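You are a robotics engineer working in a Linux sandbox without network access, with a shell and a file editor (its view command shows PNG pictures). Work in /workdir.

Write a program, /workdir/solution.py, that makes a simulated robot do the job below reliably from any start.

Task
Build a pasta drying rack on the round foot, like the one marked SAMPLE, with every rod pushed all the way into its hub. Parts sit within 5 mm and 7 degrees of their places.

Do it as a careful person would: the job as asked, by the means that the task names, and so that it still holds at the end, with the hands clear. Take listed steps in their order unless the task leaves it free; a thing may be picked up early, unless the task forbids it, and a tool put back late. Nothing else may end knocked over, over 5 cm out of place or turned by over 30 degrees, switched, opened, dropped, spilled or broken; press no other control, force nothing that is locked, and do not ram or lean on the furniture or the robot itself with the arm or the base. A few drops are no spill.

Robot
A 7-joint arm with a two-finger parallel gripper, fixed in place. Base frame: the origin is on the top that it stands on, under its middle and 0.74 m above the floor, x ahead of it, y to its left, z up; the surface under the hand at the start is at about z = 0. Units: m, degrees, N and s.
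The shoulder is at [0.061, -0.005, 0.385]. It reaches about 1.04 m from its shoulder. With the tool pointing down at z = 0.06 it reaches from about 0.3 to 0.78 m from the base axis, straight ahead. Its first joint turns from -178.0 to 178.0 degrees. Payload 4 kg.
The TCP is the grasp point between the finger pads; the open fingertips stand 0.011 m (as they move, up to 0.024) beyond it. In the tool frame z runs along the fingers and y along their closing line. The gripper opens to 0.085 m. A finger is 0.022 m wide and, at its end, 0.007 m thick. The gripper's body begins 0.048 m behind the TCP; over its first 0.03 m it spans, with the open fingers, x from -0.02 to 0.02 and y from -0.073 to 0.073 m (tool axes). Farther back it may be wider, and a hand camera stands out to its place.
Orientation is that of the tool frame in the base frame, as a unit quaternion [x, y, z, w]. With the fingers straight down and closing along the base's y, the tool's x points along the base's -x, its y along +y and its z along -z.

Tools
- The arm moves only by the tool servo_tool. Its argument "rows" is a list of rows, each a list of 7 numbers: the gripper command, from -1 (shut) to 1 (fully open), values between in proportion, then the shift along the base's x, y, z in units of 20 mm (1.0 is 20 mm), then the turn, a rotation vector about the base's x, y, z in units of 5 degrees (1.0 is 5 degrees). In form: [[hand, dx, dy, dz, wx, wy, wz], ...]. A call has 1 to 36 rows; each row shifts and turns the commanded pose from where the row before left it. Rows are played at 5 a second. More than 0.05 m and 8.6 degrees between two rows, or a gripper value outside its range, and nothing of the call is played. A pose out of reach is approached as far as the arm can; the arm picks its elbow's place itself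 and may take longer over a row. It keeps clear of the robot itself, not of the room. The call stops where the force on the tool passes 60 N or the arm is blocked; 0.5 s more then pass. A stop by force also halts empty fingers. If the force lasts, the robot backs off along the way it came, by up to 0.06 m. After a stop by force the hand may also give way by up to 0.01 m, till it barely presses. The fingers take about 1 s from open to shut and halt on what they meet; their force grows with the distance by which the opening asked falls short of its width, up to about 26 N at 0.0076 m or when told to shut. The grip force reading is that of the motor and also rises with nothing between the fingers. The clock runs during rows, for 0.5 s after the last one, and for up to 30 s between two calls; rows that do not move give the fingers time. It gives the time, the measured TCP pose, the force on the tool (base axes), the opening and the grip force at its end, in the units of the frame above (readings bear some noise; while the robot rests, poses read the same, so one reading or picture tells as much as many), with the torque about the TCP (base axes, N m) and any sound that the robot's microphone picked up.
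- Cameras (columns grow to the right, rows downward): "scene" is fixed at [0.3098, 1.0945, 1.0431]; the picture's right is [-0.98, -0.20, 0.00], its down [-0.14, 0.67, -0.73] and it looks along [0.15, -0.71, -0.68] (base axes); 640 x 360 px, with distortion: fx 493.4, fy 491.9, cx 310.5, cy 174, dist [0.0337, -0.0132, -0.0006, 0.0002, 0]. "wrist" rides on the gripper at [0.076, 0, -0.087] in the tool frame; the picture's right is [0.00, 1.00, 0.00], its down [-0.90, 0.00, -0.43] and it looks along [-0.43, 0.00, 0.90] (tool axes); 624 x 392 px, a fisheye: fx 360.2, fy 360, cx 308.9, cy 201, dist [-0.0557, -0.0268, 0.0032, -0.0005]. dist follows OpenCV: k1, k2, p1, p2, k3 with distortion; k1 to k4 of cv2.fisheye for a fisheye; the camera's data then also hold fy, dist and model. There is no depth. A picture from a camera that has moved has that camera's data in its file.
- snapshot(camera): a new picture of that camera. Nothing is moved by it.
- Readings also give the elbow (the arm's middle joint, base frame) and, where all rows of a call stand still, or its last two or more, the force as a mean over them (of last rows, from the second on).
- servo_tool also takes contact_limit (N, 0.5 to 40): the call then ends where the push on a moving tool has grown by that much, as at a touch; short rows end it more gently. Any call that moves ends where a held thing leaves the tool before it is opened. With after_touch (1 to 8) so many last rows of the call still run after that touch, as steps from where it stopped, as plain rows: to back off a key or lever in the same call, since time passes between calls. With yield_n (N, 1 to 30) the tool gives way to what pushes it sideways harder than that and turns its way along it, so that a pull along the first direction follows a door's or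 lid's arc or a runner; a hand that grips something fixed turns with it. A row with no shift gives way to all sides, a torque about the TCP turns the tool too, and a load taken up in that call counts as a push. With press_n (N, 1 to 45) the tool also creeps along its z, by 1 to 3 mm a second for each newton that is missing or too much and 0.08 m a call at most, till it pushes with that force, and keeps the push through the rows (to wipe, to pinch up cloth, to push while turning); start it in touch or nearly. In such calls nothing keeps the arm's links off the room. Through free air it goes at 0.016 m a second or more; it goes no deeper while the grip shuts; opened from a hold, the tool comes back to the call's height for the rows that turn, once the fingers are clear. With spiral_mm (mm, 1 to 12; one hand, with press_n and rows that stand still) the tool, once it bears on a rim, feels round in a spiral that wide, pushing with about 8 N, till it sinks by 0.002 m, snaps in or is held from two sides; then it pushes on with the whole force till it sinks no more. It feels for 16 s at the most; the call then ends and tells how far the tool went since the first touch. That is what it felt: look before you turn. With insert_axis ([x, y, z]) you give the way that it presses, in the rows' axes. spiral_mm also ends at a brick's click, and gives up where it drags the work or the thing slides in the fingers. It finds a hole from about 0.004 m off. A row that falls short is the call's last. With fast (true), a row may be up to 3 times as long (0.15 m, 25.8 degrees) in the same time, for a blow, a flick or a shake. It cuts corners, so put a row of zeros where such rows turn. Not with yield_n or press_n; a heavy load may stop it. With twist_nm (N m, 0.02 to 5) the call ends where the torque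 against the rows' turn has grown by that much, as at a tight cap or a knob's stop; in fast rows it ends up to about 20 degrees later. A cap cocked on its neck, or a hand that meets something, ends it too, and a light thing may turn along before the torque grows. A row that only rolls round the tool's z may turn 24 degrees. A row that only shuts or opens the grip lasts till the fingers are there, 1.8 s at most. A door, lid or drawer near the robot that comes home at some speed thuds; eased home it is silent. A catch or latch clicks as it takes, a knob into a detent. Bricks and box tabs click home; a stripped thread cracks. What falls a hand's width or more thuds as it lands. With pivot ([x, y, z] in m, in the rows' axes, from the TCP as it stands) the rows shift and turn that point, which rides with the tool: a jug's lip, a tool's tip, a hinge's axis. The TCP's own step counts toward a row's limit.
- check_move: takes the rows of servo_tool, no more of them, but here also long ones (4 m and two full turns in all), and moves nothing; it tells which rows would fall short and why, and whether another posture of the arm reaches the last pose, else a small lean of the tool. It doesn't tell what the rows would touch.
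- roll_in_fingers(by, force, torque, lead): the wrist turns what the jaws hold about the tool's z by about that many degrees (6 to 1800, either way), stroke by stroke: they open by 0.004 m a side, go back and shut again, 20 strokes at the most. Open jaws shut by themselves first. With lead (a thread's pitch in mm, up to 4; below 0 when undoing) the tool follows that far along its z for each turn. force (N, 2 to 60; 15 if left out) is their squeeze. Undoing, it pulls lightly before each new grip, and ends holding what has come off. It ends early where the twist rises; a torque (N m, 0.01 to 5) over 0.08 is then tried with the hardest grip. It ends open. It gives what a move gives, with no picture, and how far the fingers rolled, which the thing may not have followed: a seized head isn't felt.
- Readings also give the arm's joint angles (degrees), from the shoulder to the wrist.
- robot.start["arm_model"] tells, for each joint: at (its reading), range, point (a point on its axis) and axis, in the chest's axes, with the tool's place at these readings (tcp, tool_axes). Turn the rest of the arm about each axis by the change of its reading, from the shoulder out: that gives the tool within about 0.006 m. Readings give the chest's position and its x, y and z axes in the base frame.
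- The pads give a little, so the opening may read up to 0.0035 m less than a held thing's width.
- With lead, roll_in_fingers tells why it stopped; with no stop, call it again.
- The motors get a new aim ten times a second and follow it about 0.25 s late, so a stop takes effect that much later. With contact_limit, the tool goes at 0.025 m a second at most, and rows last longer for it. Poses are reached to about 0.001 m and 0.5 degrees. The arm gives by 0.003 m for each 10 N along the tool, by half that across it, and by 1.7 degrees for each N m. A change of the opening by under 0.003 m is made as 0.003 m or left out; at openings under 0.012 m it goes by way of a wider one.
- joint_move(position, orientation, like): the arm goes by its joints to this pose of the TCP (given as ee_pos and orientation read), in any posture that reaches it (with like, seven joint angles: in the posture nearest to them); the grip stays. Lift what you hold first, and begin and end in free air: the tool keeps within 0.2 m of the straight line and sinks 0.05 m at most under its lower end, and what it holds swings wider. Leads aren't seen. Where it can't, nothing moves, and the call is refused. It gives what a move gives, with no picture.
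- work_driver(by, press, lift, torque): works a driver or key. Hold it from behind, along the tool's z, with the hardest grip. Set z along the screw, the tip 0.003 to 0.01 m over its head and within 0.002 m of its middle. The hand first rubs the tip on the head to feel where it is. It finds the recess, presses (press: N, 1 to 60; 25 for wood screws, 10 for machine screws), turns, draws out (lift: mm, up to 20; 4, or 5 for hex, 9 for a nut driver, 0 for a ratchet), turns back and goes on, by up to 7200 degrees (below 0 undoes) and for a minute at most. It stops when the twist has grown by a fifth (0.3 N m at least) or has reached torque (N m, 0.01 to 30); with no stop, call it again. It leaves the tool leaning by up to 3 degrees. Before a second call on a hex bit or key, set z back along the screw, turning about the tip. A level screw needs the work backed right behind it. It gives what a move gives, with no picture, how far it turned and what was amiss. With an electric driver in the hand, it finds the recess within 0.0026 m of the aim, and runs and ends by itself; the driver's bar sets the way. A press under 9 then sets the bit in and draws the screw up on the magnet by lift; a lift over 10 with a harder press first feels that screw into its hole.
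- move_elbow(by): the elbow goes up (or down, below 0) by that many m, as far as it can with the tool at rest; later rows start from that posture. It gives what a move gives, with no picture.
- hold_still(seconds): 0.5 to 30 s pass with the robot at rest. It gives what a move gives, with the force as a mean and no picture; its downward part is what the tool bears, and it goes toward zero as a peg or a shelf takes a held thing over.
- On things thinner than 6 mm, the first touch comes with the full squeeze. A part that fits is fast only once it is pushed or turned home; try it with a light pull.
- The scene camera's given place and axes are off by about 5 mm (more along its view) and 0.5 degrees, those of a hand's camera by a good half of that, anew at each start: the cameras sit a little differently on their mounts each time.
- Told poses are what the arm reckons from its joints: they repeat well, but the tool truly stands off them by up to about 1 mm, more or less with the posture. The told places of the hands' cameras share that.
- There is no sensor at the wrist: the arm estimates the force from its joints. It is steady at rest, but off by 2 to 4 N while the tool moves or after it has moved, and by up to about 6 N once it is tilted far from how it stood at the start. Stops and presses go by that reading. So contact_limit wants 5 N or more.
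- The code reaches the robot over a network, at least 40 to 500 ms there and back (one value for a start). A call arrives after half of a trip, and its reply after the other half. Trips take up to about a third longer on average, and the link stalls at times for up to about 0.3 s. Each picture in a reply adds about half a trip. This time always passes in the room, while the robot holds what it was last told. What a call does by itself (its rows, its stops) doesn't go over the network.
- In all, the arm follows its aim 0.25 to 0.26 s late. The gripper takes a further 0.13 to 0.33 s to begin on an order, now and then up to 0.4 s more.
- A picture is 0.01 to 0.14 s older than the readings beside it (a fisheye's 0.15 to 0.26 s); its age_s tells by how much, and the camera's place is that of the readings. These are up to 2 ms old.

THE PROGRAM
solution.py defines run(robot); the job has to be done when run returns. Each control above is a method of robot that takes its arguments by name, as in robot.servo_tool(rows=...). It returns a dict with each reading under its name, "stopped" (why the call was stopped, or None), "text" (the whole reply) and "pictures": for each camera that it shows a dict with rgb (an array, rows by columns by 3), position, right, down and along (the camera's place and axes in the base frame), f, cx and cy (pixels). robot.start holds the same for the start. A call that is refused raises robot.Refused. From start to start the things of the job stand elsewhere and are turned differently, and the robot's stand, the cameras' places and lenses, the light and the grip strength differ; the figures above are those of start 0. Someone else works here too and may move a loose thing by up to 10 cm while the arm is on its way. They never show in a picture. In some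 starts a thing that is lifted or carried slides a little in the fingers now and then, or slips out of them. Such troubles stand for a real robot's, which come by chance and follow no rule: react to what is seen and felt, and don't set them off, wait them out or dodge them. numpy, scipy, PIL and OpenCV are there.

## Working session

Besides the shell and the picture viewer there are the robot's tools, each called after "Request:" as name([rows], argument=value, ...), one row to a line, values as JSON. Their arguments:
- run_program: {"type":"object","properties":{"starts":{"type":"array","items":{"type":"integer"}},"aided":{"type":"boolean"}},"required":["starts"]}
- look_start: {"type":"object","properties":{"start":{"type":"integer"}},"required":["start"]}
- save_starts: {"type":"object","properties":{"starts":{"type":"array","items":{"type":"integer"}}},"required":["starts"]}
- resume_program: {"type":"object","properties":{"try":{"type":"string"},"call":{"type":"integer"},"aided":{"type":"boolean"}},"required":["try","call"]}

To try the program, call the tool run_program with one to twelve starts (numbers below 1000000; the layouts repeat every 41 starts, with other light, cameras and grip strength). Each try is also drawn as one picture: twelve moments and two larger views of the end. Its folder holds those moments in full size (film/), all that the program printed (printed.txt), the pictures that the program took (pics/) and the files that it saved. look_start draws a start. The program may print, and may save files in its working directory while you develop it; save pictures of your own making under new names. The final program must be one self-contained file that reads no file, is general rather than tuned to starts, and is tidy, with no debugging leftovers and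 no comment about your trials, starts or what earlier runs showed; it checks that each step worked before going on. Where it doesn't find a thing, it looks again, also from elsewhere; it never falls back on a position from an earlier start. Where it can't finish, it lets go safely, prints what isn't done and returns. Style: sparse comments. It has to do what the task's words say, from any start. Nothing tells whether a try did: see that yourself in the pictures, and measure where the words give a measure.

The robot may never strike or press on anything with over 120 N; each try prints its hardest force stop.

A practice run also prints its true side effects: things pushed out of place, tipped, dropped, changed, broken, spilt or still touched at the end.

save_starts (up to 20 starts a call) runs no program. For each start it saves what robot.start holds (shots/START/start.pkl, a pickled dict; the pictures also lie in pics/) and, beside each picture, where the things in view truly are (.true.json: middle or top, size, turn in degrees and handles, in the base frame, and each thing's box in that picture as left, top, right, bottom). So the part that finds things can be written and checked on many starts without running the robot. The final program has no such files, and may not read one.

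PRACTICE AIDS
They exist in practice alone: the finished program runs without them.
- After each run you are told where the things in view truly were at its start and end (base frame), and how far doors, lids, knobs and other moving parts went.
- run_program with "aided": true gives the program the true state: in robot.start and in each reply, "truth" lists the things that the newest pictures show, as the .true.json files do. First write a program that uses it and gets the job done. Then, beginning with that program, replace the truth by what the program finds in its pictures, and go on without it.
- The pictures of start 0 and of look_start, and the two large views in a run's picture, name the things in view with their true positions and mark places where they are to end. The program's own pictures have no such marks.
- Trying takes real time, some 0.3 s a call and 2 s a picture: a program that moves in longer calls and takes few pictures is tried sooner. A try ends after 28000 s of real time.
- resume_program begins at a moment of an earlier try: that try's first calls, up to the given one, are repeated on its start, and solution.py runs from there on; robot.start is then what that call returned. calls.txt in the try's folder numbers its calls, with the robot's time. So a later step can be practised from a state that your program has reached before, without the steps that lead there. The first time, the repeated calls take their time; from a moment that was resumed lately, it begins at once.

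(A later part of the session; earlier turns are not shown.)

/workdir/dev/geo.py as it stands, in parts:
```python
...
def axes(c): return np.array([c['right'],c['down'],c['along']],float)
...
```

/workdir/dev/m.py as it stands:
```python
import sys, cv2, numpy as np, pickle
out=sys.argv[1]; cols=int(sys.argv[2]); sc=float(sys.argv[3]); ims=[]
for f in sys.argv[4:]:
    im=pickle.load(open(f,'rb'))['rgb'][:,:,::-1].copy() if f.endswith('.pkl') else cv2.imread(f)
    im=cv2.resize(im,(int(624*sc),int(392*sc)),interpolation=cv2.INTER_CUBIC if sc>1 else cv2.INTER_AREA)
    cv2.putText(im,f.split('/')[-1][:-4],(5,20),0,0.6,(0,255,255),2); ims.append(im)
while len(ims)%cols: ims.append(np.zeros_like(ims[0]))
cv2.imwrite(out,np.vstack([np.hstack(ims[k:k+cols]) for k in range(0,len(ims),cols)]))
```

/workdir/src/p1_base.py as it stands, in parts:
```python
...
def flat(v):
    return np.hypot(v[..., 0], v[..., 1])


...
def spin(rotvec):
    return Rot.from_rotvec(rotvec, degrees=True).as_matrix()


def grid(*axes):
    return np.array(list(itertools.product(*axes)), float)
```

View /workdir/pics/a.png

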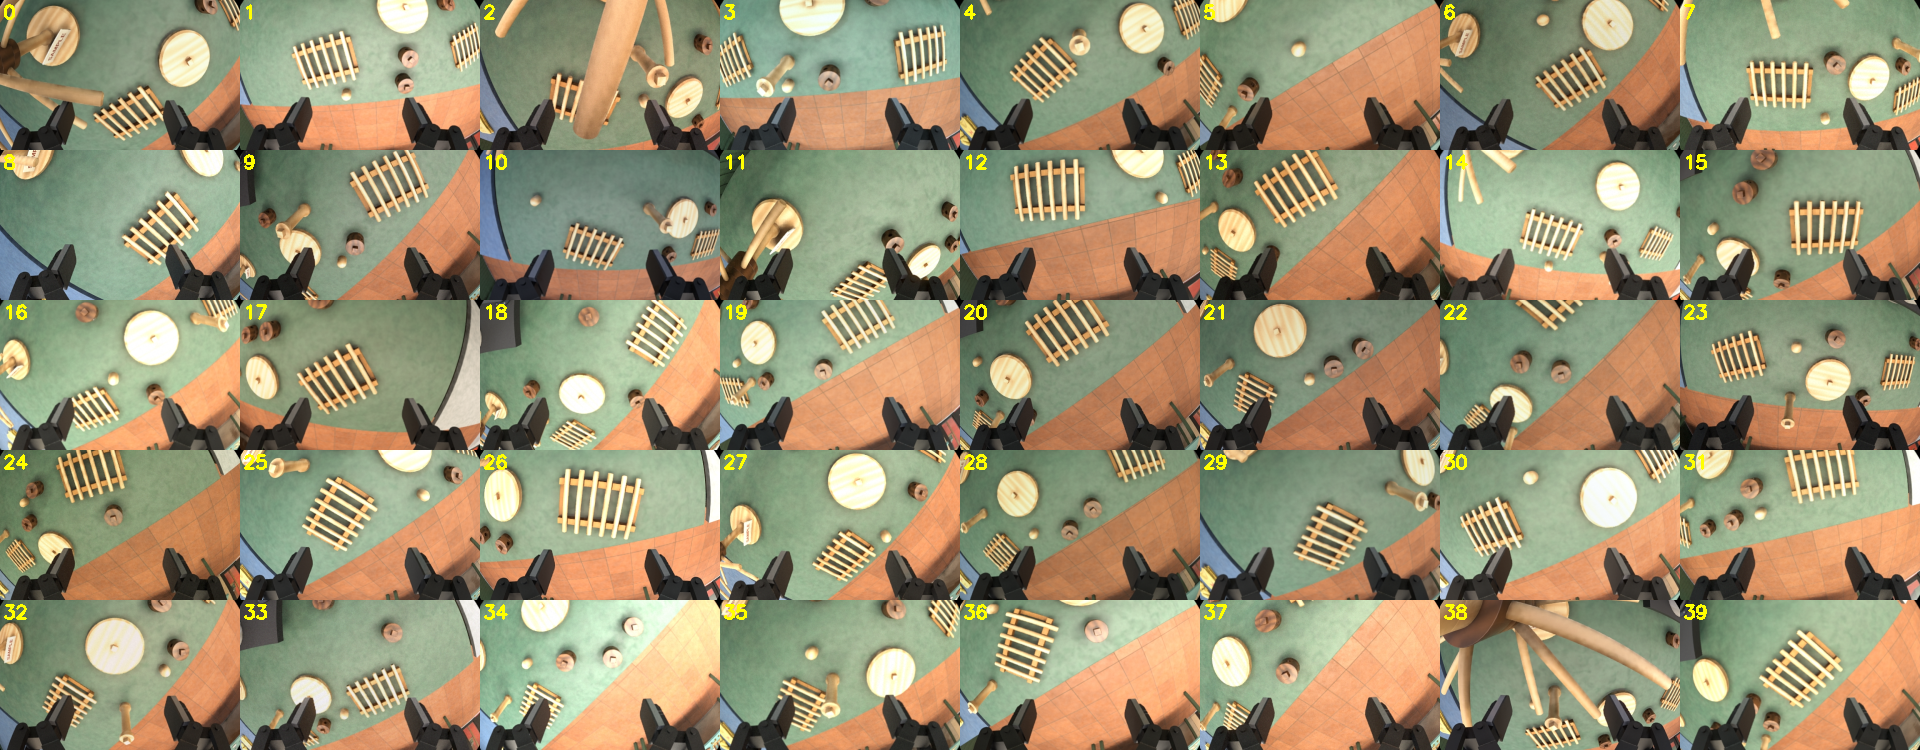

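Request:
run_program(starts=[2,10,34,37,30,18,14,6,38,9], aided=true)

```text
start 2: the program ran to its end; ended at 56 s after 28 calls; force stops 0; side effects: none; picture: runs/016_start2/film.png
truly, at the start (base frame, m): round rack foot middle [0.535, -0.095, 0.02], turned 119.0 degrees; rack post middle [0.387, -0.299, 0.083], turned -174.0 degrees; rack hub middle [0.228, 0.108, 0.031], turned -103.0 degrees; drying rod middle [0.516, -0.522, 0.018], turned 72.0 degrees; drying rod middle [0.525, -0.493, 0.018], turned 72.0 degrees; drying rod middle [0.535, -0.463, 0.018], turned 72.0 degrees; drying rod middle [0.545, -0.432, 0.018], turned 72.0 degrees; rack hub middle [0.336, -0.081, 0.031], turned 155.0 degrees; drying rod middle [0.554, -0.402, 0.018], turned 72.0 degrees; drying rod middle [0.564, -0.371, 0.018], turned 72.0 degrees; drying rod middle [0.546, 0.166, 0.018], turned 106.0 degrees; drying rod middle [0.538, 0.197, 0.018], turned 106.0 degrees; rack hub middle [0.665, 0.041, 0.031], turned 78.0 degrees; drying rod middle [0.529, 0.227, 0.018], turned 106.0 degrees; drying rod middle [0.52, 0.258, 0.018], turned 106.0 degrees; drying rod middle [0.512, 0.289, 0.018], turned 106.0 degrees
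truly, at the end (base frame, m): round rack foot middle [0.535, -0.095, 0.02], turned 119.0 degrees; rack post middle [0.387, -0.299, 0.083], turned -174.0 degrees; rack hub middle [0.228, 0.108, 0.031], turned -103.0 degrees; drying rod middle [0.516, -0.522, 0.018], turned 72.0 degrees; drying rod middle [0.525, -0.493, 0.018], turned 72.0 degrees; drying rod middle [0.535, -0.463, 0.018], turned 72.0 degrees; drying rod middle [0.545, -0.432, 0.018], turned 72.0 degrees; rack hub middle [0.336, -0.081, 0.031], turned 155.0 degrees; drying rod middle [0.554, -0.402, 0.018], turned 72.0 degrees; drying rod middle [0.564, -0.371, 0.018], turned 72.0 degrees; drying rod middle [0.546, 0.166, 0.018], turned 106.0 degrees; drying rod middle [0.538, 0.197, 0.018], turned 106.0 degrees; rack hub middle [0.615, 0.075, 0.031], turned 80.0 degrees; drying rod middle [0.529, 0.227, 0.018], turned 106.0 degrees; drying rod middle [0.52, 0.258, 0.018], turned 106.0 degrees; drying rod middle [0.512, 0.289, 0.018], turned 106.0 degrees

start 10: the program ran to its end; ended at 51 s after 28 calls; force stops 0; side effects: none; picture: runs/016_start10/film.png
truly, at the start (base frame, m): round rack foot middle [0.412, 0.032, 0.02], turned 4.0 degrees; rack post middle [0.379, -0.125, 0.083], turned 90.0 degrees; rack hub middle [0.569, 0.001, 0.031], turned -137.0 degrees; drying rod middle [0.504, -0.39, 0.018], turned 69.0 degrees; drying rod middle [0.515, -0.361, 0.018], turned 69.0 degrees; drying rod middle [0.526, -0.332, 0.018], turned 69.0 degrees; drying rod middle [0.537, -0.302, 0.018], turned 69.0 degrees; rack hub middle [0.353, 0.19, 0.031], turned -107.0 degrees; drying rod middle [0.549, -0.272, 0.018], turned 69.0 degrees; drying rod middle [0.56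, -0.242, 0.018], turned 69.0 degrees; drying rod middle [0.545, 0.172, 0.018], turned 94.0 degrees; drying rod middle [0.542, 0.204, 0.018], turned 94.0 degrees; rack hub middle [0.276, 0.35, 0.031], turned 57.0 degrees; drying rod middle [0.54, 0.236, 0.018], turned 94.0 degrees; drying rod middle [0.538, 0.268, 0.018], turned 94.0 degrees; drying rod middle [0.536, 0.3, 0.018], turned 94.0 degrees
truly, at the end (base frame, m): round rack foot middle [0.412, 0.032, 0.02], turned 4.0 degrees; rack post middle [0.379, -0.125, 0.083], turned 90.0 degrees; rack hub middle [0.569, 0.001, 0.031], turned -137.0 degrees; drying rod middle [0.504, -0.39, 0.018], turned 69.0 degrees; drying rod middle [0.515, -0.361, 0.018], turned 69.0 degrees; drying rod middle [0.526, -0.332, 0.018], turned 69.0 degrees; drying rod middle [0.537, -0.302, 0.018], turned 69.0 degrees; rack hub middle [0.353, 0.19, 0.031], turned -107.0 degrees; drying rod middle [0.549, -0.272, 0.018], turned 69.0 degrees; drying rod middle [0.56, -0.242, 0.018], turned 69.0 degrees; drying rod middle [0.545, 0.172, 0.018], turned 94.0 degrees; drying rod middle [0.542, 0.204, 0.018], turned 94.0 degrees; rack hub middle [0.276, 0.35, 0.031], turned 57.0 degrees; drying rod middle [0.54, 0.236, 0.018], turned 94.0 degrees; drying rod middle [0.538, 0.268, 0.018], turned 94.0 degrees; drying rod middle [0.536, 0.3, 0.018], turned 94.0 degrees

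start 34: the program ran to its end; ended at 65 s after 28 calls; force stops 0; side effects: none; picture: runs/016_start34/film.png
truly, at the start (base frame, m): round rack foot middle [0.23, 0.247, 0.02], turned -145.0 degrees; rack post middle [0.584, 0.006, 0.083], turned -178.0 degrees; rack hub middle [0.303, 0.514, 0.031], turned -105.0 degrees; drying rod middle [0.679, 0.129, 0.018], turned 146.0 degrees; drying rod middle [0.654, 0.146, 0.018], turned 146.0 degrees; drying rod middle [0.627, 0.163, 0.018], turned 146.0 degrees; drying rod middle [0.601, 0.181, 0.018], turned 146.0 degrees; rack hub middle [0.398, 0.456, 0.031], turned 54.0 degrees; drying rod middle [0.574, 0.199, 0.018], turned 146.0 degrees; drying rod middle [0.547, 0.216, 0.018], turned 146.0 degrees; drying rod middle [0.165, 0.394, 0.018], turned 144.0 degrees; drying rod middle [0.14, 0.413, 0.018], turned 144.0 degrees; rack hub middle [0.409, 0.317, 0.031], turned 123.0 degrees; drying rod middle [0.114, 0.432, 0.018], turned 144.0 degrees; drying rod middle [0.088, 0.45, 0.018], turned 144.0 degrees; drying rod middle [0.062, 0.469, 0.018], turned 144.0 degrees
truly, at the end (base frame, m): round rack foot middle [0.178, 0.185, 0.02], turned -146.0 degrees; rack post middle [0.584, 0.006, 0.083], turned -178.0 degrees; rack hub middle [0.303, 0.514, 0.031], turned -105.0 degrees; drying rod middle [0.679, 0.129, 0.018], turned 146.0 degrees; drying rod middle [0.654, 0.146, 0.018], turned 146.0 degrees; drying rod middle [0.627, 0.163, 0.018], turned 146.0 degrees; drying rod middle [0.601, 0.181, 0.018], turned 146.0 degrees; rack hub middle [0.398, 0.456, 0.031], turned 54.0 degrees; drying rod middle [0.574, 0.199, 0.018], turned 146.0 degrees; drying rod middle [0.547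, 0.216, 0.018], turned 146.0 degrees; drying rod middle [0.165, 0.394, 0.018], turned 144.0 degrees; drying rod middle [0.14, 0.413, 0.018], turned 144.0 degrees; rack hub middle [0.409, 0.317, 0.031], turned 123.0 degrees; drying rod middle [0.114, 0.432, 0.018], turned 144.0 degrees; drying rod middle [0.088, 0.45, 0.018], turned 144.0 degrees; drying rod middle [0.062, 0.469, 0.018], turned 144.0 degrees

start 37: the program ran to its end; ended at 51 s after 28 calls; force stops 0; side effects: none; picture: runs/016_start37/film.png
truly, at the start (base frame, m): round rack foot middle [0.412, 0.156, 0.02], turned -150.0 degrees; rack post middle [0.604, -0.004, 0.083], turned -164.0 degrees; rack hub middle [0.439, 0.354, 0.031], turned 83.0 degrees; drying rod middle [0.744, 0.062, 0.018], turned 143.0 degrees; drying rod middle [0.719, 0.08, 0.018], turned 143.0 degrees; drying rod middle [0.694, 0.099, 0.018], turned 143.0 degrees; drying rod middle [0.668, 0.118, 0.018], turned 143.0 degrees; rack hub middle [0.171, 0.116, 0.031], turned -132.0 degrees; drying rod middle [0.642, 0.137, 0.018], turned 143.0 degrees; drying rod middle [0.616, 0.156, 0.018], turned 143.0 degrees; drying rod middle [0.205, 0.357, 0.018], turned 118.0 degrees; drying rod middle [0.19, 0.386, 0.018], turned 118.0 degrees; rack hub middle [0.304, 0.311, 0.031], turned 157.0 degrees; drying rod middle [0.175, 0.414, 0.018], turned 118.0 degrees; drying rod middle [0.159, 0.442, 0.018], turned 118.0 degrees; drying rod middle [0.144, 0.47, 0.018], turned 118.0 degrees
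truly, at the end (base frame, m): round rack foot middle [0.338, 0.137, 0.02], turned -151.0 degrees; rack post middle [0.604, -0.004, 0.083], turned -164.0 degrees; rack hub middle [0.439, 0.354, 0.031], turned 83.0 degrees; drying rod middle [0.744, 0.062, 0.018], turned 143.0 degrees; drying rod middle [0.719, 0.08, 0.018], turned 143.0 degrees; drying rod middle [0.694, 0.099, 0.018], turned 143.0 degrees; drying rod middle [0.668, 0.118, 0.018], turned 143.0 degrees; rack hub middle [0.171, 0.116, 0.031], turned -132.0 degrees; drying rod middle [0.642, 0.137, 0.018], turned 143.0 degrees; drying rod middle [0.616, 0.156, 0.018], turned 143.0 degrees; drying rod middle [0.205, 0.357, 0.018], turned 118.0 degrees; drying rod middle [0.19, 0.386, 0.018], turned 118.0 degrees; rack hub middle [0.304, 0.311, 0.031], turned 157.0 degrees; drying rod middle [0.175, 0.414, 0.018], turned 118.0 degrees; drying rod middle [0.159, 0.442, 0.018], turned 118.0 degrees; drying rod middle [0.144, 0.47, 0.018], turned 118.0 degrees

start 30: the program ran to its end; ended at 63 s after 28 calls; force stops 0; side effects: none; picture: runs/016_start30/film.png
truly, at the start (base frame, m): round rack foot middle [0.546, 0.181, 0.02], turned 49.0 degrees; rack post middle [0.363, 0.092, 0.083], turned -70.0 degrees; rack hub middle [0.286, 0.055, 0.031], turned 175.0 degrees; drying rod middle [0.665, -0.244, 0.018], turned 108.0 degrees; drying rod middle [0.656, -0.215, 0.018], turned 108.0 degrees; drying rod middle [0.646, -0.184, 0.018], turned 108.0 degrees; drying rod middle [0.636, -0.154, 0.018], turned 108.0 degrees; rack hub middle [0.327, -0.039, 0.031], turned 176.0 degrees; drying rod middle [0.627, -0.124, 0.018], turned 108.0 degrees; drying rod middle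 [0.617, -0.093, 0.018], turned 108.0 degrees; drying rod middle [0.415, 0.297, 0.018], turned 132.0 degrees; drying rod middle [0.394, 0.321, 0.018], turned 132.0 degrees; rack hub middle [0.193, 0.311, 0.031], turned 114.0 degrees; drying rod middle [0.373, 0.344, 0.018], turned 132.0 degrees; drying rod middle [0.351, 0.368, 0.018], turned 132.0 degrees; drying rod middle [0.33, 0.392, 0.018], turned 132.0 degrees
truly, at the end (base frame, m): round rack foot middle [0.546, 0.181, 0.02], turned 49.0 degrees; rack post middle [0.363, 0.092, 0.083], turned -70.0 degrees; rack hub middle [0.286, 0.055, 0.031], turned 175.0 degrees; drying rod middle [0.665, -0.244, 0.018], turned 108.0 degrees; drying rod middle [0.656, -0.215, 0.018], turned 108.0 degrees; drying rod middle [0.646, -0.184, 0.018], turned 108.0 degrees; drying rod middle [0.636, -0.154, 0.018], turned 108.0 degrees; rack hub middle [0.327, -0.039, 0.031], turned 176.0 degrees; drying rod middle [0.627, -0.124, 0.018], turned 108.0 degrees; drying rod middle [0.617, -0.093, 0.018], turned 108.0 degrees; drying rod middle [0.415, 0.297, 0.018], turned 132.0 degrees; drying rod middle [0.394, 0.321, 0.018], turned 132.0 degrees; rack hub middle [0.193, 0.311, 0.031], turned 114.0 degrees; drying rod middle [0.373, 0.344, 0.018], turned 132.0 degrees; drying rod middle [0.351, 0.368, 0.018], turned 132.0 degrees; drying rod middle [0.33, 0.392, 0.018], turned 132.0 degrees

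start 18: the program crashed; ended at 2 s after 2 calls; force stops 0; side effects: none; picture: runs/016_start18/film.png
truly, at the start (base frame, m): round rack foot middle [0.327, 0.385, 0.02], turned 42.0 degrees; rack post middle [0.468, 0.208, 0.083], turned 134.0 degrees; rack hub middle [0.059, 0.417, 0.031], turned -108.0 degrees; drying rod middle [0.63, 0.269, 0.018], turned 139.0 degrees; drying rod middle [0.607, 0.289, 0.018], turned 139.0 degrees; drying rod middle [0.583, 0.31, 0.018], turned 139.0 degrees; drying rod middle [0.559, 0.331, 0.018], turned 139.0 degrees; rack hub middle [0.301, 0.195, 0.031], turned -115.0 degrees; drying rod middle [0.535, 0.352, 0.018], turned 139.0 degrees; drying rod middle [0.511, 0.373, 0.018], turned 139.0 degrees; drying rod middle [0.169, 0.597, 0.018], turned 152.0 degrees; drying rod middle [0.141, 0.612, 0.018], turned 152.0 degrees; rack hub middle [0.337, 0.581, 0.031], turned -177.0 degrees; drying rod middle [0.113, 0.627, 0.018], turned 152.0 degrees; drying rod middle [0.084, 0.642, 0.018], turned 152.0 degrees; drying rod middle [0.056, 0.657, 0.018], turned 152.0 degrees
truly, at the end (base frame, m): round rack foot middle [0.327, 0.385, 0.02], turned 42.0 degrees; rack post middle [0.468, 0.208, 0.083], turned 134.0 degrees; rack hub middle [0.059, 0.417, 0.031], turned -108.0 degrees; drying rod middle [0.63, 0.269, 0.018], turned 139.0 degrees; drying rod middle [0.607, 0.289, 0.018], turned 139.0 degrees; drying rod middle [0.583, 0.31, 0.018], turned 139.0 degrees; drying rod middle [0.559, 0.331, 0.018], turned 139.0 degrees; rack hub middle [0.301, 0.195, 0.031], turned -115.0 degrees; drying rod middle [0.535, 0.352, 0.018], turned 139.0 degrees; drying rod middle [0.511, 0.373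, 0.018], turned 139.0 degrees; drying rod middle [0.169, 0.597, 0.018], turned 152.0 degrees; drying rod middle [0.141, 0.612, 0.018], turned 152.0 degrees; rack hub middle [0.337, 0.581, 0.031], turned -177.0 degrees; drying rod middle [0.113, 0.627, 0.018], turned 152.0 degrees; drying rod middle [0.084, 0.642, 0.018], turned 152.0 degrees; drying rod middle [0.056, 0.657, 0.018], turned 152.0 degrees
Traceback (most recent call last):
  File "solution.py", line 301, in run
    a.unwind(cartesian(np.array([[np.clip(azimuth(a.p), -65, 70), 0.40, 0.47, 0, 25, 0]]))[0])
    ~~~~~~~~^^^^^^^^^^^^^^^^^^^^^^^^^^^^^^^^^^^^^^^^^^^^^^^^^^^^^^^^^^^^^^^^^^^^^^^^^^^^^^^^^^
  File "solution.py", line 286, in unwind
    self.read(self.robot.joint_move(position=pose[:3].tolist(), orientation=quat.tolist(), like=like))
              ~~~~~~~~~~~~~~~~~~~~~^^^^^^^^^^^^^^^^^^^^^^^^^^^^^^^^^^^^^^^^^^^^^^^^^^^^^^^^^^^^^^^^^^
Refused: it found no way there; nothing moved

start 14: the program ran to its end; ended at 53 s after 28 calls; force stops 0; side effects: none; picture: runs/016_start14/film.png
truly, at the start (base frame, m): round rack foot middle [0.337, -0.105, 0.02], turned 110.0 degrees; rack post middle [0.619, -0.119, 0.083], turned 25.0 degrees; rack hub middle [0.65, -0.032, 0.031], turned 114.0 degrees; drying rod middle [0.494, -0.406, 0.018], turned 71.0 degrees; drying rod middle [0.503, -0.378, 0.018], turned 71.0 degrees; drying rod middle [0.514, -0.347, 0.018], turned 71.0 degrees; drying rod middle [0.524, -0.317, 0.018], turned 71.0 degrees; rack hub middle [0.526, -0.106, 0.031], turned 175.0 degrees; drying rod middle [0.534, -0.287, 0.018], turned 71.0 degrees; drying rod middle [0.545, -0.256, 0.018], turned 71.0 degrees; drying rod middle [0.557, 0.09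, 0.018], turned 74.0 degrees; drying rod middle [0.565, 0.121, 0.018], turned 74.0 degrees; rack hub middle [0.406, 0.294, 0.031], turned -142.0 degrees; drying rod middle [0.574, 0.152, 0.018], turned 74.0 degrees; drying rod middle [0.583, 0.182, 0.018], turned 74.0 degrees; drying rod middle [0.591, 0.213, 0.018], turned 74.0 degrees
truly, at the end (base frame, m): round rack foot middle [0.337, -0.105, 0.02], turned 110.0 degrees; rack post middle [0.619, -0.119, 0.083], turned 25.0 degrees; rack hub middle [0.65, -0.032, 0.031], turned 114.0 degrees; drying rod middle [0.494, -0.406, 0.018], turned 71.0 degrees; drying rod middle [0.503, -0.378, 0.018], turned 71.0 degrees; drying rod middle [0.514, -0.347, 0.018], turned 71.0 degrees; drying rod middle [0.524, -0.317, 0.018], turned 71.0 degrees; rack hub middle [0.526, -0.106, 0.031], turned 175.0 degrees; drying rod middle [0.534, -0.287, 0.018], turned 71.0 degrees; drying rod middle [0.545, -0.256, 0.018], turned 71.0 degrees; drying rod middle [0.557, 0.09, 0.018], turned 74.0 degrees; drying rod middle [0.565, 0.121, 0.018], turned 74.0 degrees; rack hub middle [0.406, 0.294, 0.031], turned -142.0 degrees; drying rod middle [0.574, 0.152, 0.018], turned 74.0 degrees; drying rod middle [0.583, 0.182, 0.018], turned 74.0 degrees; drying rod middle [0.591, 0.213, 0.018], turned 74.0 degrees

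start 6: the program ran to its end; ended at 57 s after 28 calls; force stops 0; side effects: none; picture: runs/016_start6/film.png
truly, at the start (base frame, m): round rack foot middle [0.445, 0.338, 0.02], turned -130.0 degrees; rack post middle [0.366, 0.181, 0.083], turned -84.0 degrees; rack hub middle [0.172, 0.261, 0.031], turned 76.0 degrees; drying rod middle [0.679, 0.167, 0.018], turned 125.0 degrees; drying rod middle [0.662, 0.192, 0.018], turned 125.0 degrees; drying rod middle [0.644, 0.218, 0.018], turned 125.0 degrees; drying rod middle [0.626, 0.245, 0.018], turned 125.0 degrees; rack hub middle [0.247, 0.197, 0.031], turned 37.0 degrees; drying rod middle [0.607, 0.271, 0.018], turned 125.0 degrees; drying rod middle [0.589, 0.297, 0.018], turned 125.0 degrees; drying rod middle [0.315, 0.52, 0.018], turned 161.0 degrees; drying rod middle [0.285, 0.53, 0.018], turned 161.0 degrees; rack hub middle [0.1, 0.414, 0.031], turned 145.0 degrees; drying rod middle [0.255, 0.54, 0.018], turned 161.0 degrees; drying rod middle [0.224, 0.551, 0.018], turned 161.0 degrees; drying rod middle [0.194, 0.561, 0.018], turned 161.0 degrees
truly, at the end (base frame, m): round rack foot middle [0.445, 0.338, 0.02], turned -130.0 degrees; rack post middle [0.366, 0.181, 0.083], turned -84.0 degrees; rack hub middle [0.172, 0.261, 0.031], turned 76.0 degrees; drying rod middle [0.679, 0.167, 0.018], turned 125.0 degrees; drying rod middle [0.662, 0.192, 0.018], turned 125.0 degrees; drying rod middle [0.644, 0.218, 0.018], turned 125.0 degrees; drying rod middle [0.626, 0.245, 0.018], turned 125.0 degrees; rack hub middle [0.247, 0.197, 0.031], turned 37.0 degrees; drying rod middle [0.607, 0.271, 0.018], turned 125.0 degrees; drying rod middle [0.589, 0.297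, 0.018], turned 125.0 degrees; drying rod middle [0.315, 0.52, 0.018], turned 161.0 degrees; drying rod middle [0.285, 0.53, 0.018], turned 161.0 degrees; rack hub middle [0.1, 0.414, 0.031], turned 145.0 degrees; drying rod middle [0.255, 0.54, 0.018], turned 161.0 degrees; drying rod middle [0.224, 0.551, 0.018], turned 161.0 degrees; drying rod middle [0.194, 0.561, 0.018], turned 161.0 degrees

start 38: the program ran to its end; ended at 51 s after 28 calls; force stops 0; side effects: none; picture: runs/016_start38/film.png
truly, at the start (base frame, m): round rack foot middle [0.487, -0.132, 0.02], turned 104.0 degrees; rack post middle [0.403, -0.36, 0.083], turned -145.0 degrees; rack hub middle [0.664, -0.144, 0.031], turned 157.0 degrees; drying rod middle [0.645, -0.443, 0.018], turned 110.0 degrees; drying rod middle [0.634, -0.415, 0.018], turned 110.0 degrees; drying rod middle [0.623, -0.385, 0.018], turned 110.0 degrees; drying rod middle [0.612, -0.355, 0.018], turned 110.0 degrees; rack hub middle [0.193, 0.07, 0.031], turned -136.0 degrees; drying rod middle [0.601, -0.325, 0.018], turned 110.0 degrees; drying rod middle [0.59, -0.295, 0.018], turned 110.0 degrees; drying rod middle [0.425, 0.144, 0.018], turned 71.0 degrees; drying rod middle [0.435, 0.174, 0.018], turned 71.0 degrees; rack hub middle [0.537, 0.051, 0.031], turned 128.0 degrees; drying rod middle [0.445, 0.205, 0.018], turned 71.0 degrees; drying rod middle [0.455, 0.235, 0.018], turned 71.0 degrees; drying rod middle [0.465, 0.265, 0.018], turned 71.0 degrees
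truly, at the end (base frame, m): round rack foot middle [0.487, -0.132, 0.02], turned 104.0 degrees; rack post middle [0.403, -0.36, 0.083], turned -145.0 degrees; rack hub middle [0.664, -0.144, 0.031], turned 157.0 degrees; drying rod middle [0.645, -0.443, 0.018], turned 110.0 degrees; drying rod middle [0.634, -0.415, 0.018], turned 110.0 degrees; drying rod middle [0.623, -0.385, 0.018], turned 110.0 degrees; drying rod middle [0.612, -0.355, 0.018], turned 110.0 degrees; rack hub middle [0.193, 0.07, 0.031], turned -136.0 degrees; drying rod middle [0.601, -0.325, 0.018], turned 110.0 degrees; drying rod middle [0.59, -0.295, 0.018], turned 110.0 degrees; drying rod middle [0.425, 0.144, 0.018], turned 71.0 degrees; drying rod middle [0.435, 0.174, 0.018], turned 71.0 degrees; rack hub middle [0.537, 0.051, 0.031], turned 128.0 degrees; drying rod middle [0.445, 0.205, 0.018], turned 71.0 degrees; drying rod middle [0.455, 0.235, 0.018], turned 71.0 degrees; drying rod middle [0.465, 0.265, 0.018], turned 71.0 degrees

start 9: the program ran to its end; ended at 54 s after 28 calls; force stops 0; side effects: none; picture: runs/016_start9/film.png
truly, at the start (base frame, m): round rack foot middle [0.325, 0.315, 0.02], turned -26.0 degrees; rack post middle [0.179, 0.361, 0.083], turned -94.0 degrees; rack hub middle [0.285, 0.515, 0.031], turned 50.0 degrees; drying rod middle [0.635, 0.145, 0.018], turned 116.0 degrees; drying rod middle [0.622, 0.172, 0.018], turned 116.0 degrees; drying rod middle [0.609, 0.201, 0.018], turned 116.0 degrees; drying rod middle [0.595, 0.23, 0.018], turned 116.0 degrees; rack hub middle [-0.078, 0.418, 0.031], turned 81.0 degrees; drying rod middle [0.581, 0.259, 0.018], turned 116.0 degrees; drying rod middle [0.567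, 0.288, 0.018], turned 116.0 degrees; drying rod middle [0.142, 0.546, 0.018], turned 119.0 degrees; drying rod middle [0.126, 0.574, 0.018], turned 119.0 degrees; rack hub middle [0.194, 0.215, 0.031], turned 151.0 degrees; drying rod middle [0.111, 0.602, 0.018], turned 119.0 degrees; drying rod middle [0.095, 0.63, 0.018], turned 119.0 degrees; drying rod middle [0.079, 0.658, 0.018], turned 119.0 degrees
truly, at the end (base frame, m): round rack foot middle [0.325, 0.315, 0.02], turned -26.0 degrees; rack post middle [0.179, 0.361, 0.083], turned -94.0 degrees; rack hub middle [0.285, 0.515, 0.031], turned 50.0 degrees; drying rod middle [0.635, 0.145, 0.018], turned 116.0 degrees; drying rod middle [0.622, 0.172, 0.018], turned 116.0 degrees; drying rod middle [0.609, 0.201, 0.018], turned 116.0 degrees; drying rod middle [0.595, 0.23, 0.018], turned 116.0 degrees; rack hub middle [-0.078, 0.418, 0.031], turned 81.0 degrees; drying rod middle [0.581, 0.259, 0.018], turned 116.0 degrees; drying rod middle [0.567, 0.288, 0.018], turned 116.0 degrees; drying rod middle [0.142, 0.546, 0.018], turned 119.0 degrees; drying rod middle [0.126, 0.574, 0.018], turned 119.0 degrees; rack hub middle [0.194, 0.215, 0.031], turned 151.0 degrees; drying rod middle [0.111, 0.602, 0.018], turned 119.0 degrees; drying rod middle [0.095, 0.63, 0.018], turned 119.0 degrees; drying rod middle [0.079, 0.658, 0.018], turned 119.0 degrees
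```

```bash
cd /workdir; for n in 34 10; do d=$(ls -d runs/016_start$n); python dev/m.py pics/a$n.png 4 0.75 $d/sv{0,1,2,3,4}.pkl $d/ft{0,2,3,5}.pkl $d/hub.pkl $d/rod.pkl; done
```

```text
(no output)
```

View /workdir/pics/a34.png

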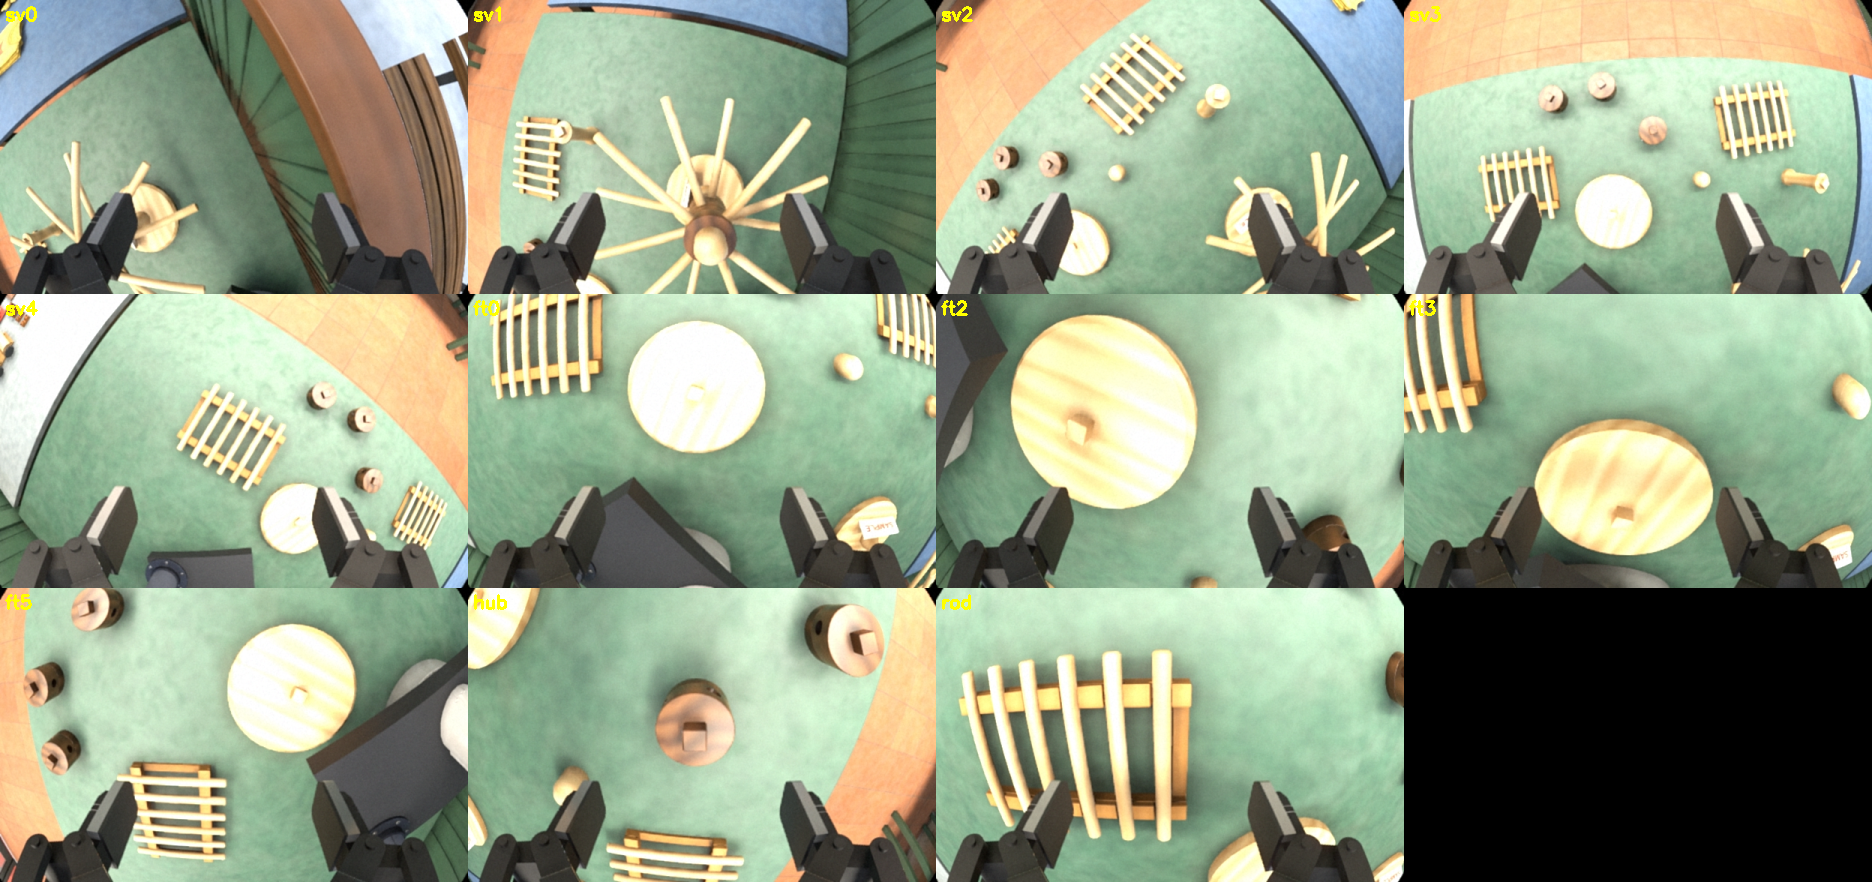

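View /workdir/pics/a10.png

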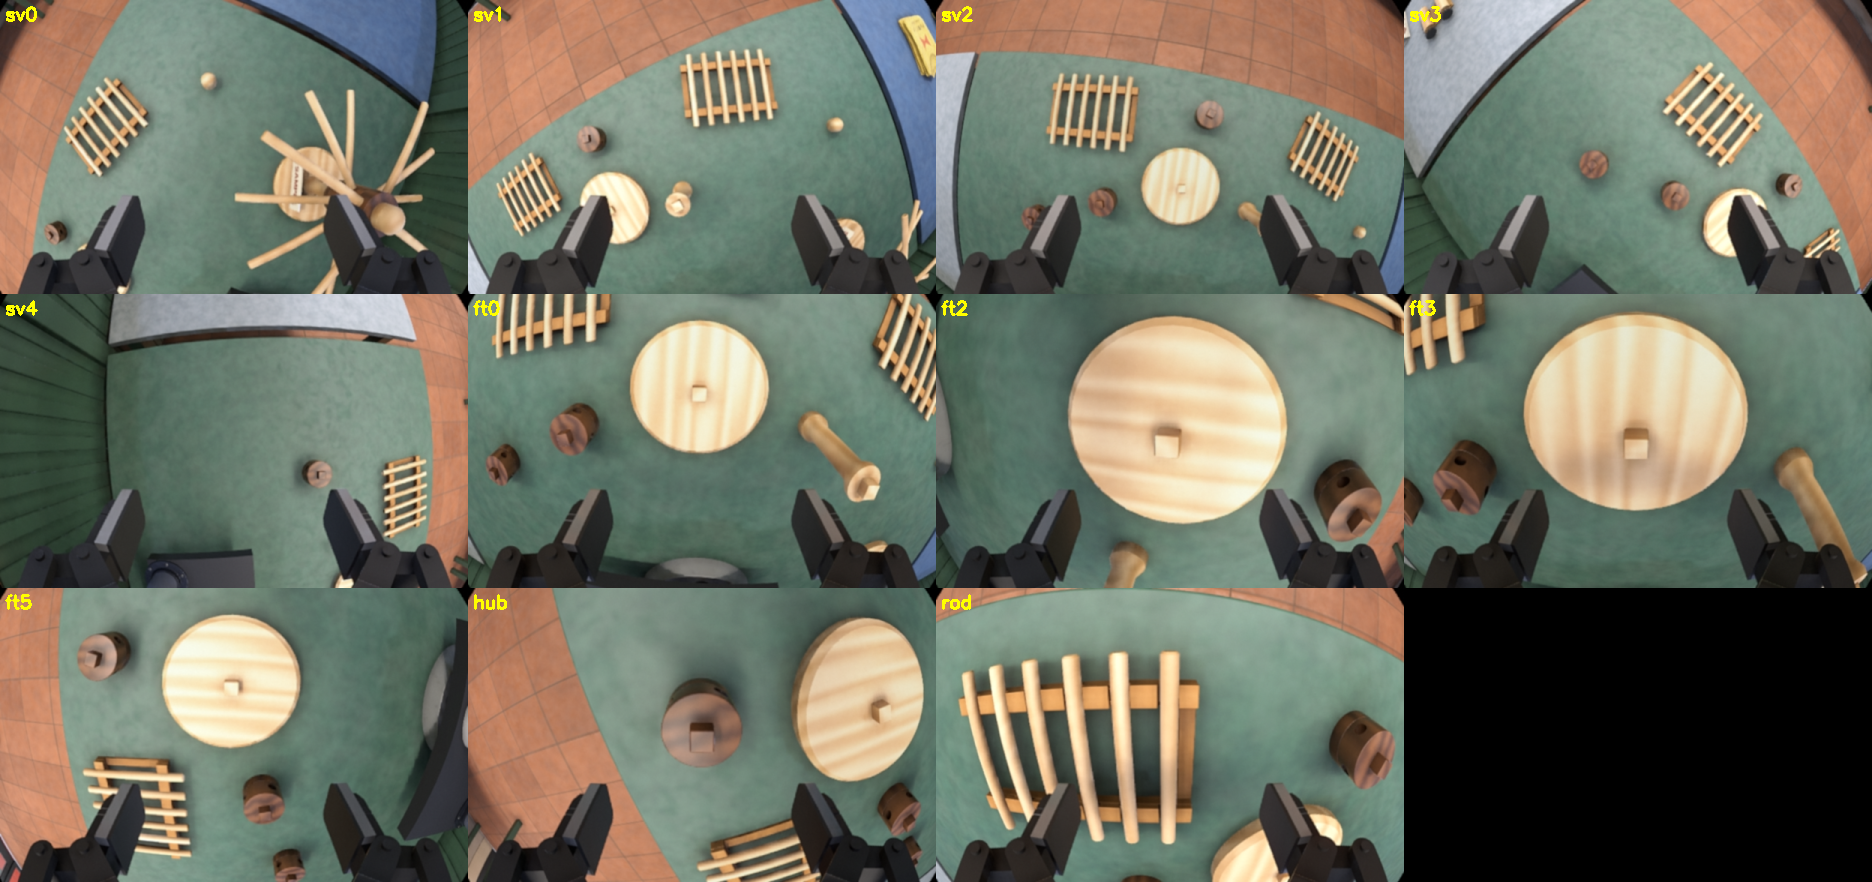

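```bash
cd /workdir; python - <<'E'
import pickle,numpy as np
Q=np.array([pickle.load(open(f'shots/{n}/start.pkl','rb'))['joint angles'] for n in range(40)])
print(Q.min(0),Q.max(0)); print(Q[np.abs(Q[:,2])>30].round())
E
```

```text
[ -57.5   15.   -65.7   73.7  -47.9   53.5 -151.5] [ 83.8  48.3  82.3 106.   42.2  86.  145.3]
[[  16.   40.   45.   91.  -31.   63. -142.]
 [  -6.   30.   32.   85.  -16.   70. -140.]
 [ -29.   46.  -60.   90.   42.   69.  140.]
 [  37.   48.   82.   88.  -48.   86. -134.]
 [  -1.   34.  -39.   85.   22.   69.  139.]
 [ -33.   46.  -58.   91.   42.   67.  145.]
 [  17.   41.   46.   82.  -31.   69. -147.]
 [ -13.   27.  -47.  105.   23.   58.  137.]
 [ -31.   40.  -66.   93.   38.   72.  138.]
 [ -20.   31.  -48.  105.   28.   56.  139.]
 [  -0.   32.  -38.   81.   20.   74.  141.]
 [ -13.   44.  -54.   81.   36.   73.  136.]
 [  -0.   22.  -38.  101.   15.   61.  137.]
 [  25.   36.   47.   92.  -29.   64. -152.]
 [ -28.   46.  -60.   90.   42.   69.  140.]
 [ -27.   42.  -59.   87.   37.   72.  143.]
 [ -33.   45.  -64.   91.   42.   72.  141.]
 [   1.   40.  -36.   80.   24.   68.  140.]]
```

```bash
cd /workdir; python - <<'E'
import sys; sys.path.insert(0,'dev')
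from geo import *
out=[]
for n in range(40):
    st=pickle.load(open(f'shots/{n}/start.pkl','rb')); c=st['pictures']['scene']
    th=json.load(open(f'shots/{n}/pics/000_scene.true.json'))['things']
    az=lambda p:np.degrees(np.arctan2(p[1],p[0]-.06))
    f=[t for t in th if 'foot' in t['name']][0]['centre']
    p=c['position']-c['along']*c['position'][2]/c['along'][2]
    A=[az(t['centre']) for t in th]
    ry=[t['yaw'] for t in th if 'rod' in t['name']]
    fw=(ry[0]+ry[-1])/2-90
    out.append((az(p),np.hypot(p[0]-.06,p[1]),az(f)-az(p),min(A)-az(p),max(A)-az(p),fw-az(p),az(st['ee_pos'])-az(p)))
out=np.array(out); print(out.min(0),out.max(0),out.std(0))
E
```

```text
[-80.8423   0.0752 -41.0503 -84.236    3.6624 -31.5205 -69.3847] [ 73.1405   0.5775  53.2298  17.7583 119.4297  87.3423  89.2989] [33.8743  0.1119 20.5048 21.4012 21.0063 30.5115 35.45  ]
```

```bash
cd /workdir; cat > src/p2_cam.py <<'E'


# ---------------------------------------------------------------- pictures

def tip_depth(opening):
    return np.interp(opening, [0.015, 0.026, 0.04, 0.056, 0.085], [0.0244, 0.0239, 0.0225, 0.0197, 0.011])


def sample(image, uv):
    flat_uv = uv.reshape(-1, 2).astype(np.float32)
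    maps = np.pad(flat_uv, ((0, -len(flat_uv) % 512), (0, 0))).reshape(-1, 512, 2)
    out = cv2.remap(image, maps, None, cv2.INTER_LINEAR, borderMode=cv2.BORDER_REPLICATE)
    return out.reshape((-1,) + image.shape[2:])[:len(flat_uv)].reshape(uv.shape[:-1] + image.shape[2:])


class View:
    """A picture of the wrist camera with the hand's pose at that moment."""

    def __init__(self, picture, p, R, opening, mount):
        self.lens, self.p, self.R, self.opening = picture, p, R, opening
        self.rgb = np.asarray(picture['rgb'], np.float32)
        self.smooth = cv2.GaussianBlur(self.rgb, (0, 0), 0.7)
        red, green, blue = self.smooth.transpose(2, 0, 1)
        tint = (green - red) / (green + red + 30)
        table = (tint > 0.025) & (green > blue - 8)
        near = [cv2.blur(np.float32(a), (61, 61)) for a in (tint * table, table)]
        self.wood = np.clip(1.25 - 1.4 * tint * (near[1] + 0.01) / (near[0] + 0.001), 0, 1)
        self.pine = self.wood * np.clip((green - blue + 12) / (np.maximum(red - green, 0) + 12) * 2 - 1.4, 0, 1)
        self.remount(mount)

    def remount(self, mount):
        """Applies the camera's offset (m) and turn (degrees) from its told place."""
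        told = np.array([self.lens[k] for k in ('right', 'down', 'along')], float)
        self.eye = np.asarray(self.lens['position'], float) + mount[:3] @ told
        self.axes = spin(mount[3:]) @ told

    def pixels(self, points):
        q, c = (points - self.eye) @ self.axes.T, self.lens
        r = flat(q) + 1e-12
        t = np.minimum(np.arctan2(r, q[..., 2]), 1.3)
        s = t * np.polyval(np.r_[np.ravel(c['dist'])[3::-1], 1], t * t) / r
        return np.stack([c['f'] * q[..., 0] * s + c['cx'], c['fy'] * q[..., 1] * s + c['cy']], -1)

    def sees(self, points, uv):
        """Which points are in the picture and not behind the fingers."""
        size = np.array(self.rgb.shape[1::-1])
        seen = np.all((uv > 3) & (uv < size - 4), -1) & (flat(uv - size / 2) < 0.53 * size[0])
        eye, ray = (self.eye - self.p) @ self.R, (points - self.eye) @ self.R
        half, tip = self.opening / 2, tip_depth(self.opening) + 0.002
        for x in (0.013, 0.004, -0.004, -0.013):
            t = (x - eye[0]) / np.minimum(ray[..., 0], -1e-6)
            y, z = np.abs(eye[1] + t * ray[..., 1]), eye[2] + t * ray[..., 2]
            outer = half + 0.011 + np.maximum(tip - 0.028 - z, 0) * 1.5
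            inner = half - 0.002 - np.maximum(tip - 0.042 - z, 0) * 1.5
            seen &= ~((t < 1) & (z < tip) & (y > inner) & (y < outer))
        return seen

    def read(self, image, points):
        """The image's values at the points, and which of them can be seen."""
        uv = self.pixels(points)
        return sample(image, uv), self.sees(points, uv)
E
python - <<'E'
import re
s=open('src/p3_kin.py').read()
s=re.sub(r"def tip_depth.*?\n\n\n","",s,flags=re.S,count=1); open('src/p3_kin.py','w').write(s)
E
cat > dev/L.py <<'E'
import glob,pickle,os,sys,time,json
for f in sorted(glob.glob('/workdir/src/p*.py')): exec(compile(open(f).read(),f,'exec'))
np.set_printoptions(precision=4,suppress=True,linewidth=200)
def load(f,mount=None):
    d=pickle.load(open(f,'rb')); v=View(d,d['p'],d['R'],d['w'],np.zeros(6) if mount is None else mount); v.d=d; return v
DIRS=sorted(d for d in glob.glob('/workdir/runs/01[56]_start*') if os.path.exists(d+'/rod.pkl'))
def tile(ims,cols,out):
    h=max(i.shape[0] for i in ims);w=max(i.shape[1] for i in ims)
    ims=[np.pad(i if i.ndim==3 else np.dstack([i]*3),((0,h-i.shape[0]),(0,w-i.shape[1]),(0,0))) for i in ims]
    while len(ims)%cols: ims.append(ims[0]*0)
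    cv2.imwrite(out,np.vstack([np.hstack(ims[k:k+cols]) for k in range(0,len(ims),cols)]))
def zoom(v,P,half=80,s=4,gamma=1):
    u=v.pixels(np.asarray(P,float)); x0,y0=int(u[0])-half,int(u[1])-half
    M=np.array([[s,0,-x0*s+(s-1)/2],[0,s,-y0*s+(s-1)/2]],float)
    im=cv2.warpAffine((255*(v.rgb[:,:,::-1]/255)**gamma).astype(np.uint8),M,(int(2*half*s),int(2*half*s)),flags=cv2.INTER_CUBIC)
    def dots(Q,col=(0,0,255),r=1):
        for q in v.pixels(Q)@M[:,:2].T+M[:,2]: cv2.circle(im,tuple((q*16).astype(int).tolist()),int(r*16),col,-1,cv2.LINE_AA,4)
    return im,dots
E
python - <<'E'
exec(open('dev/L.py').read())
ims=[]
for f in ['016_start34/sv2','016_start37/sv3','016_start10/sv1','016_start30/rod']:
    v=load(f'runs/{f}.pkl')
    g=grid(np.arange(-.5,1.3,.002),np.arange(-1,1,.002),[0]); uv=v.pixels(g); s=v.sees(g,uv)
    im=v.rgb[:,:,::-1].astype(np.uint8).copy()
    for u in uv[~s][::7].astype(int):
        if 0<=u[0]<624 and 0<=u[1]<392: im[u[1],u[0]]=(255,0,255)
    ims+=[im,(v.wood*255).astype(np.uint8),(v.pine*255).astype(np.uint8)]
tile(ims,3,'pics/a.png')
E
```

```text
(no output)
```

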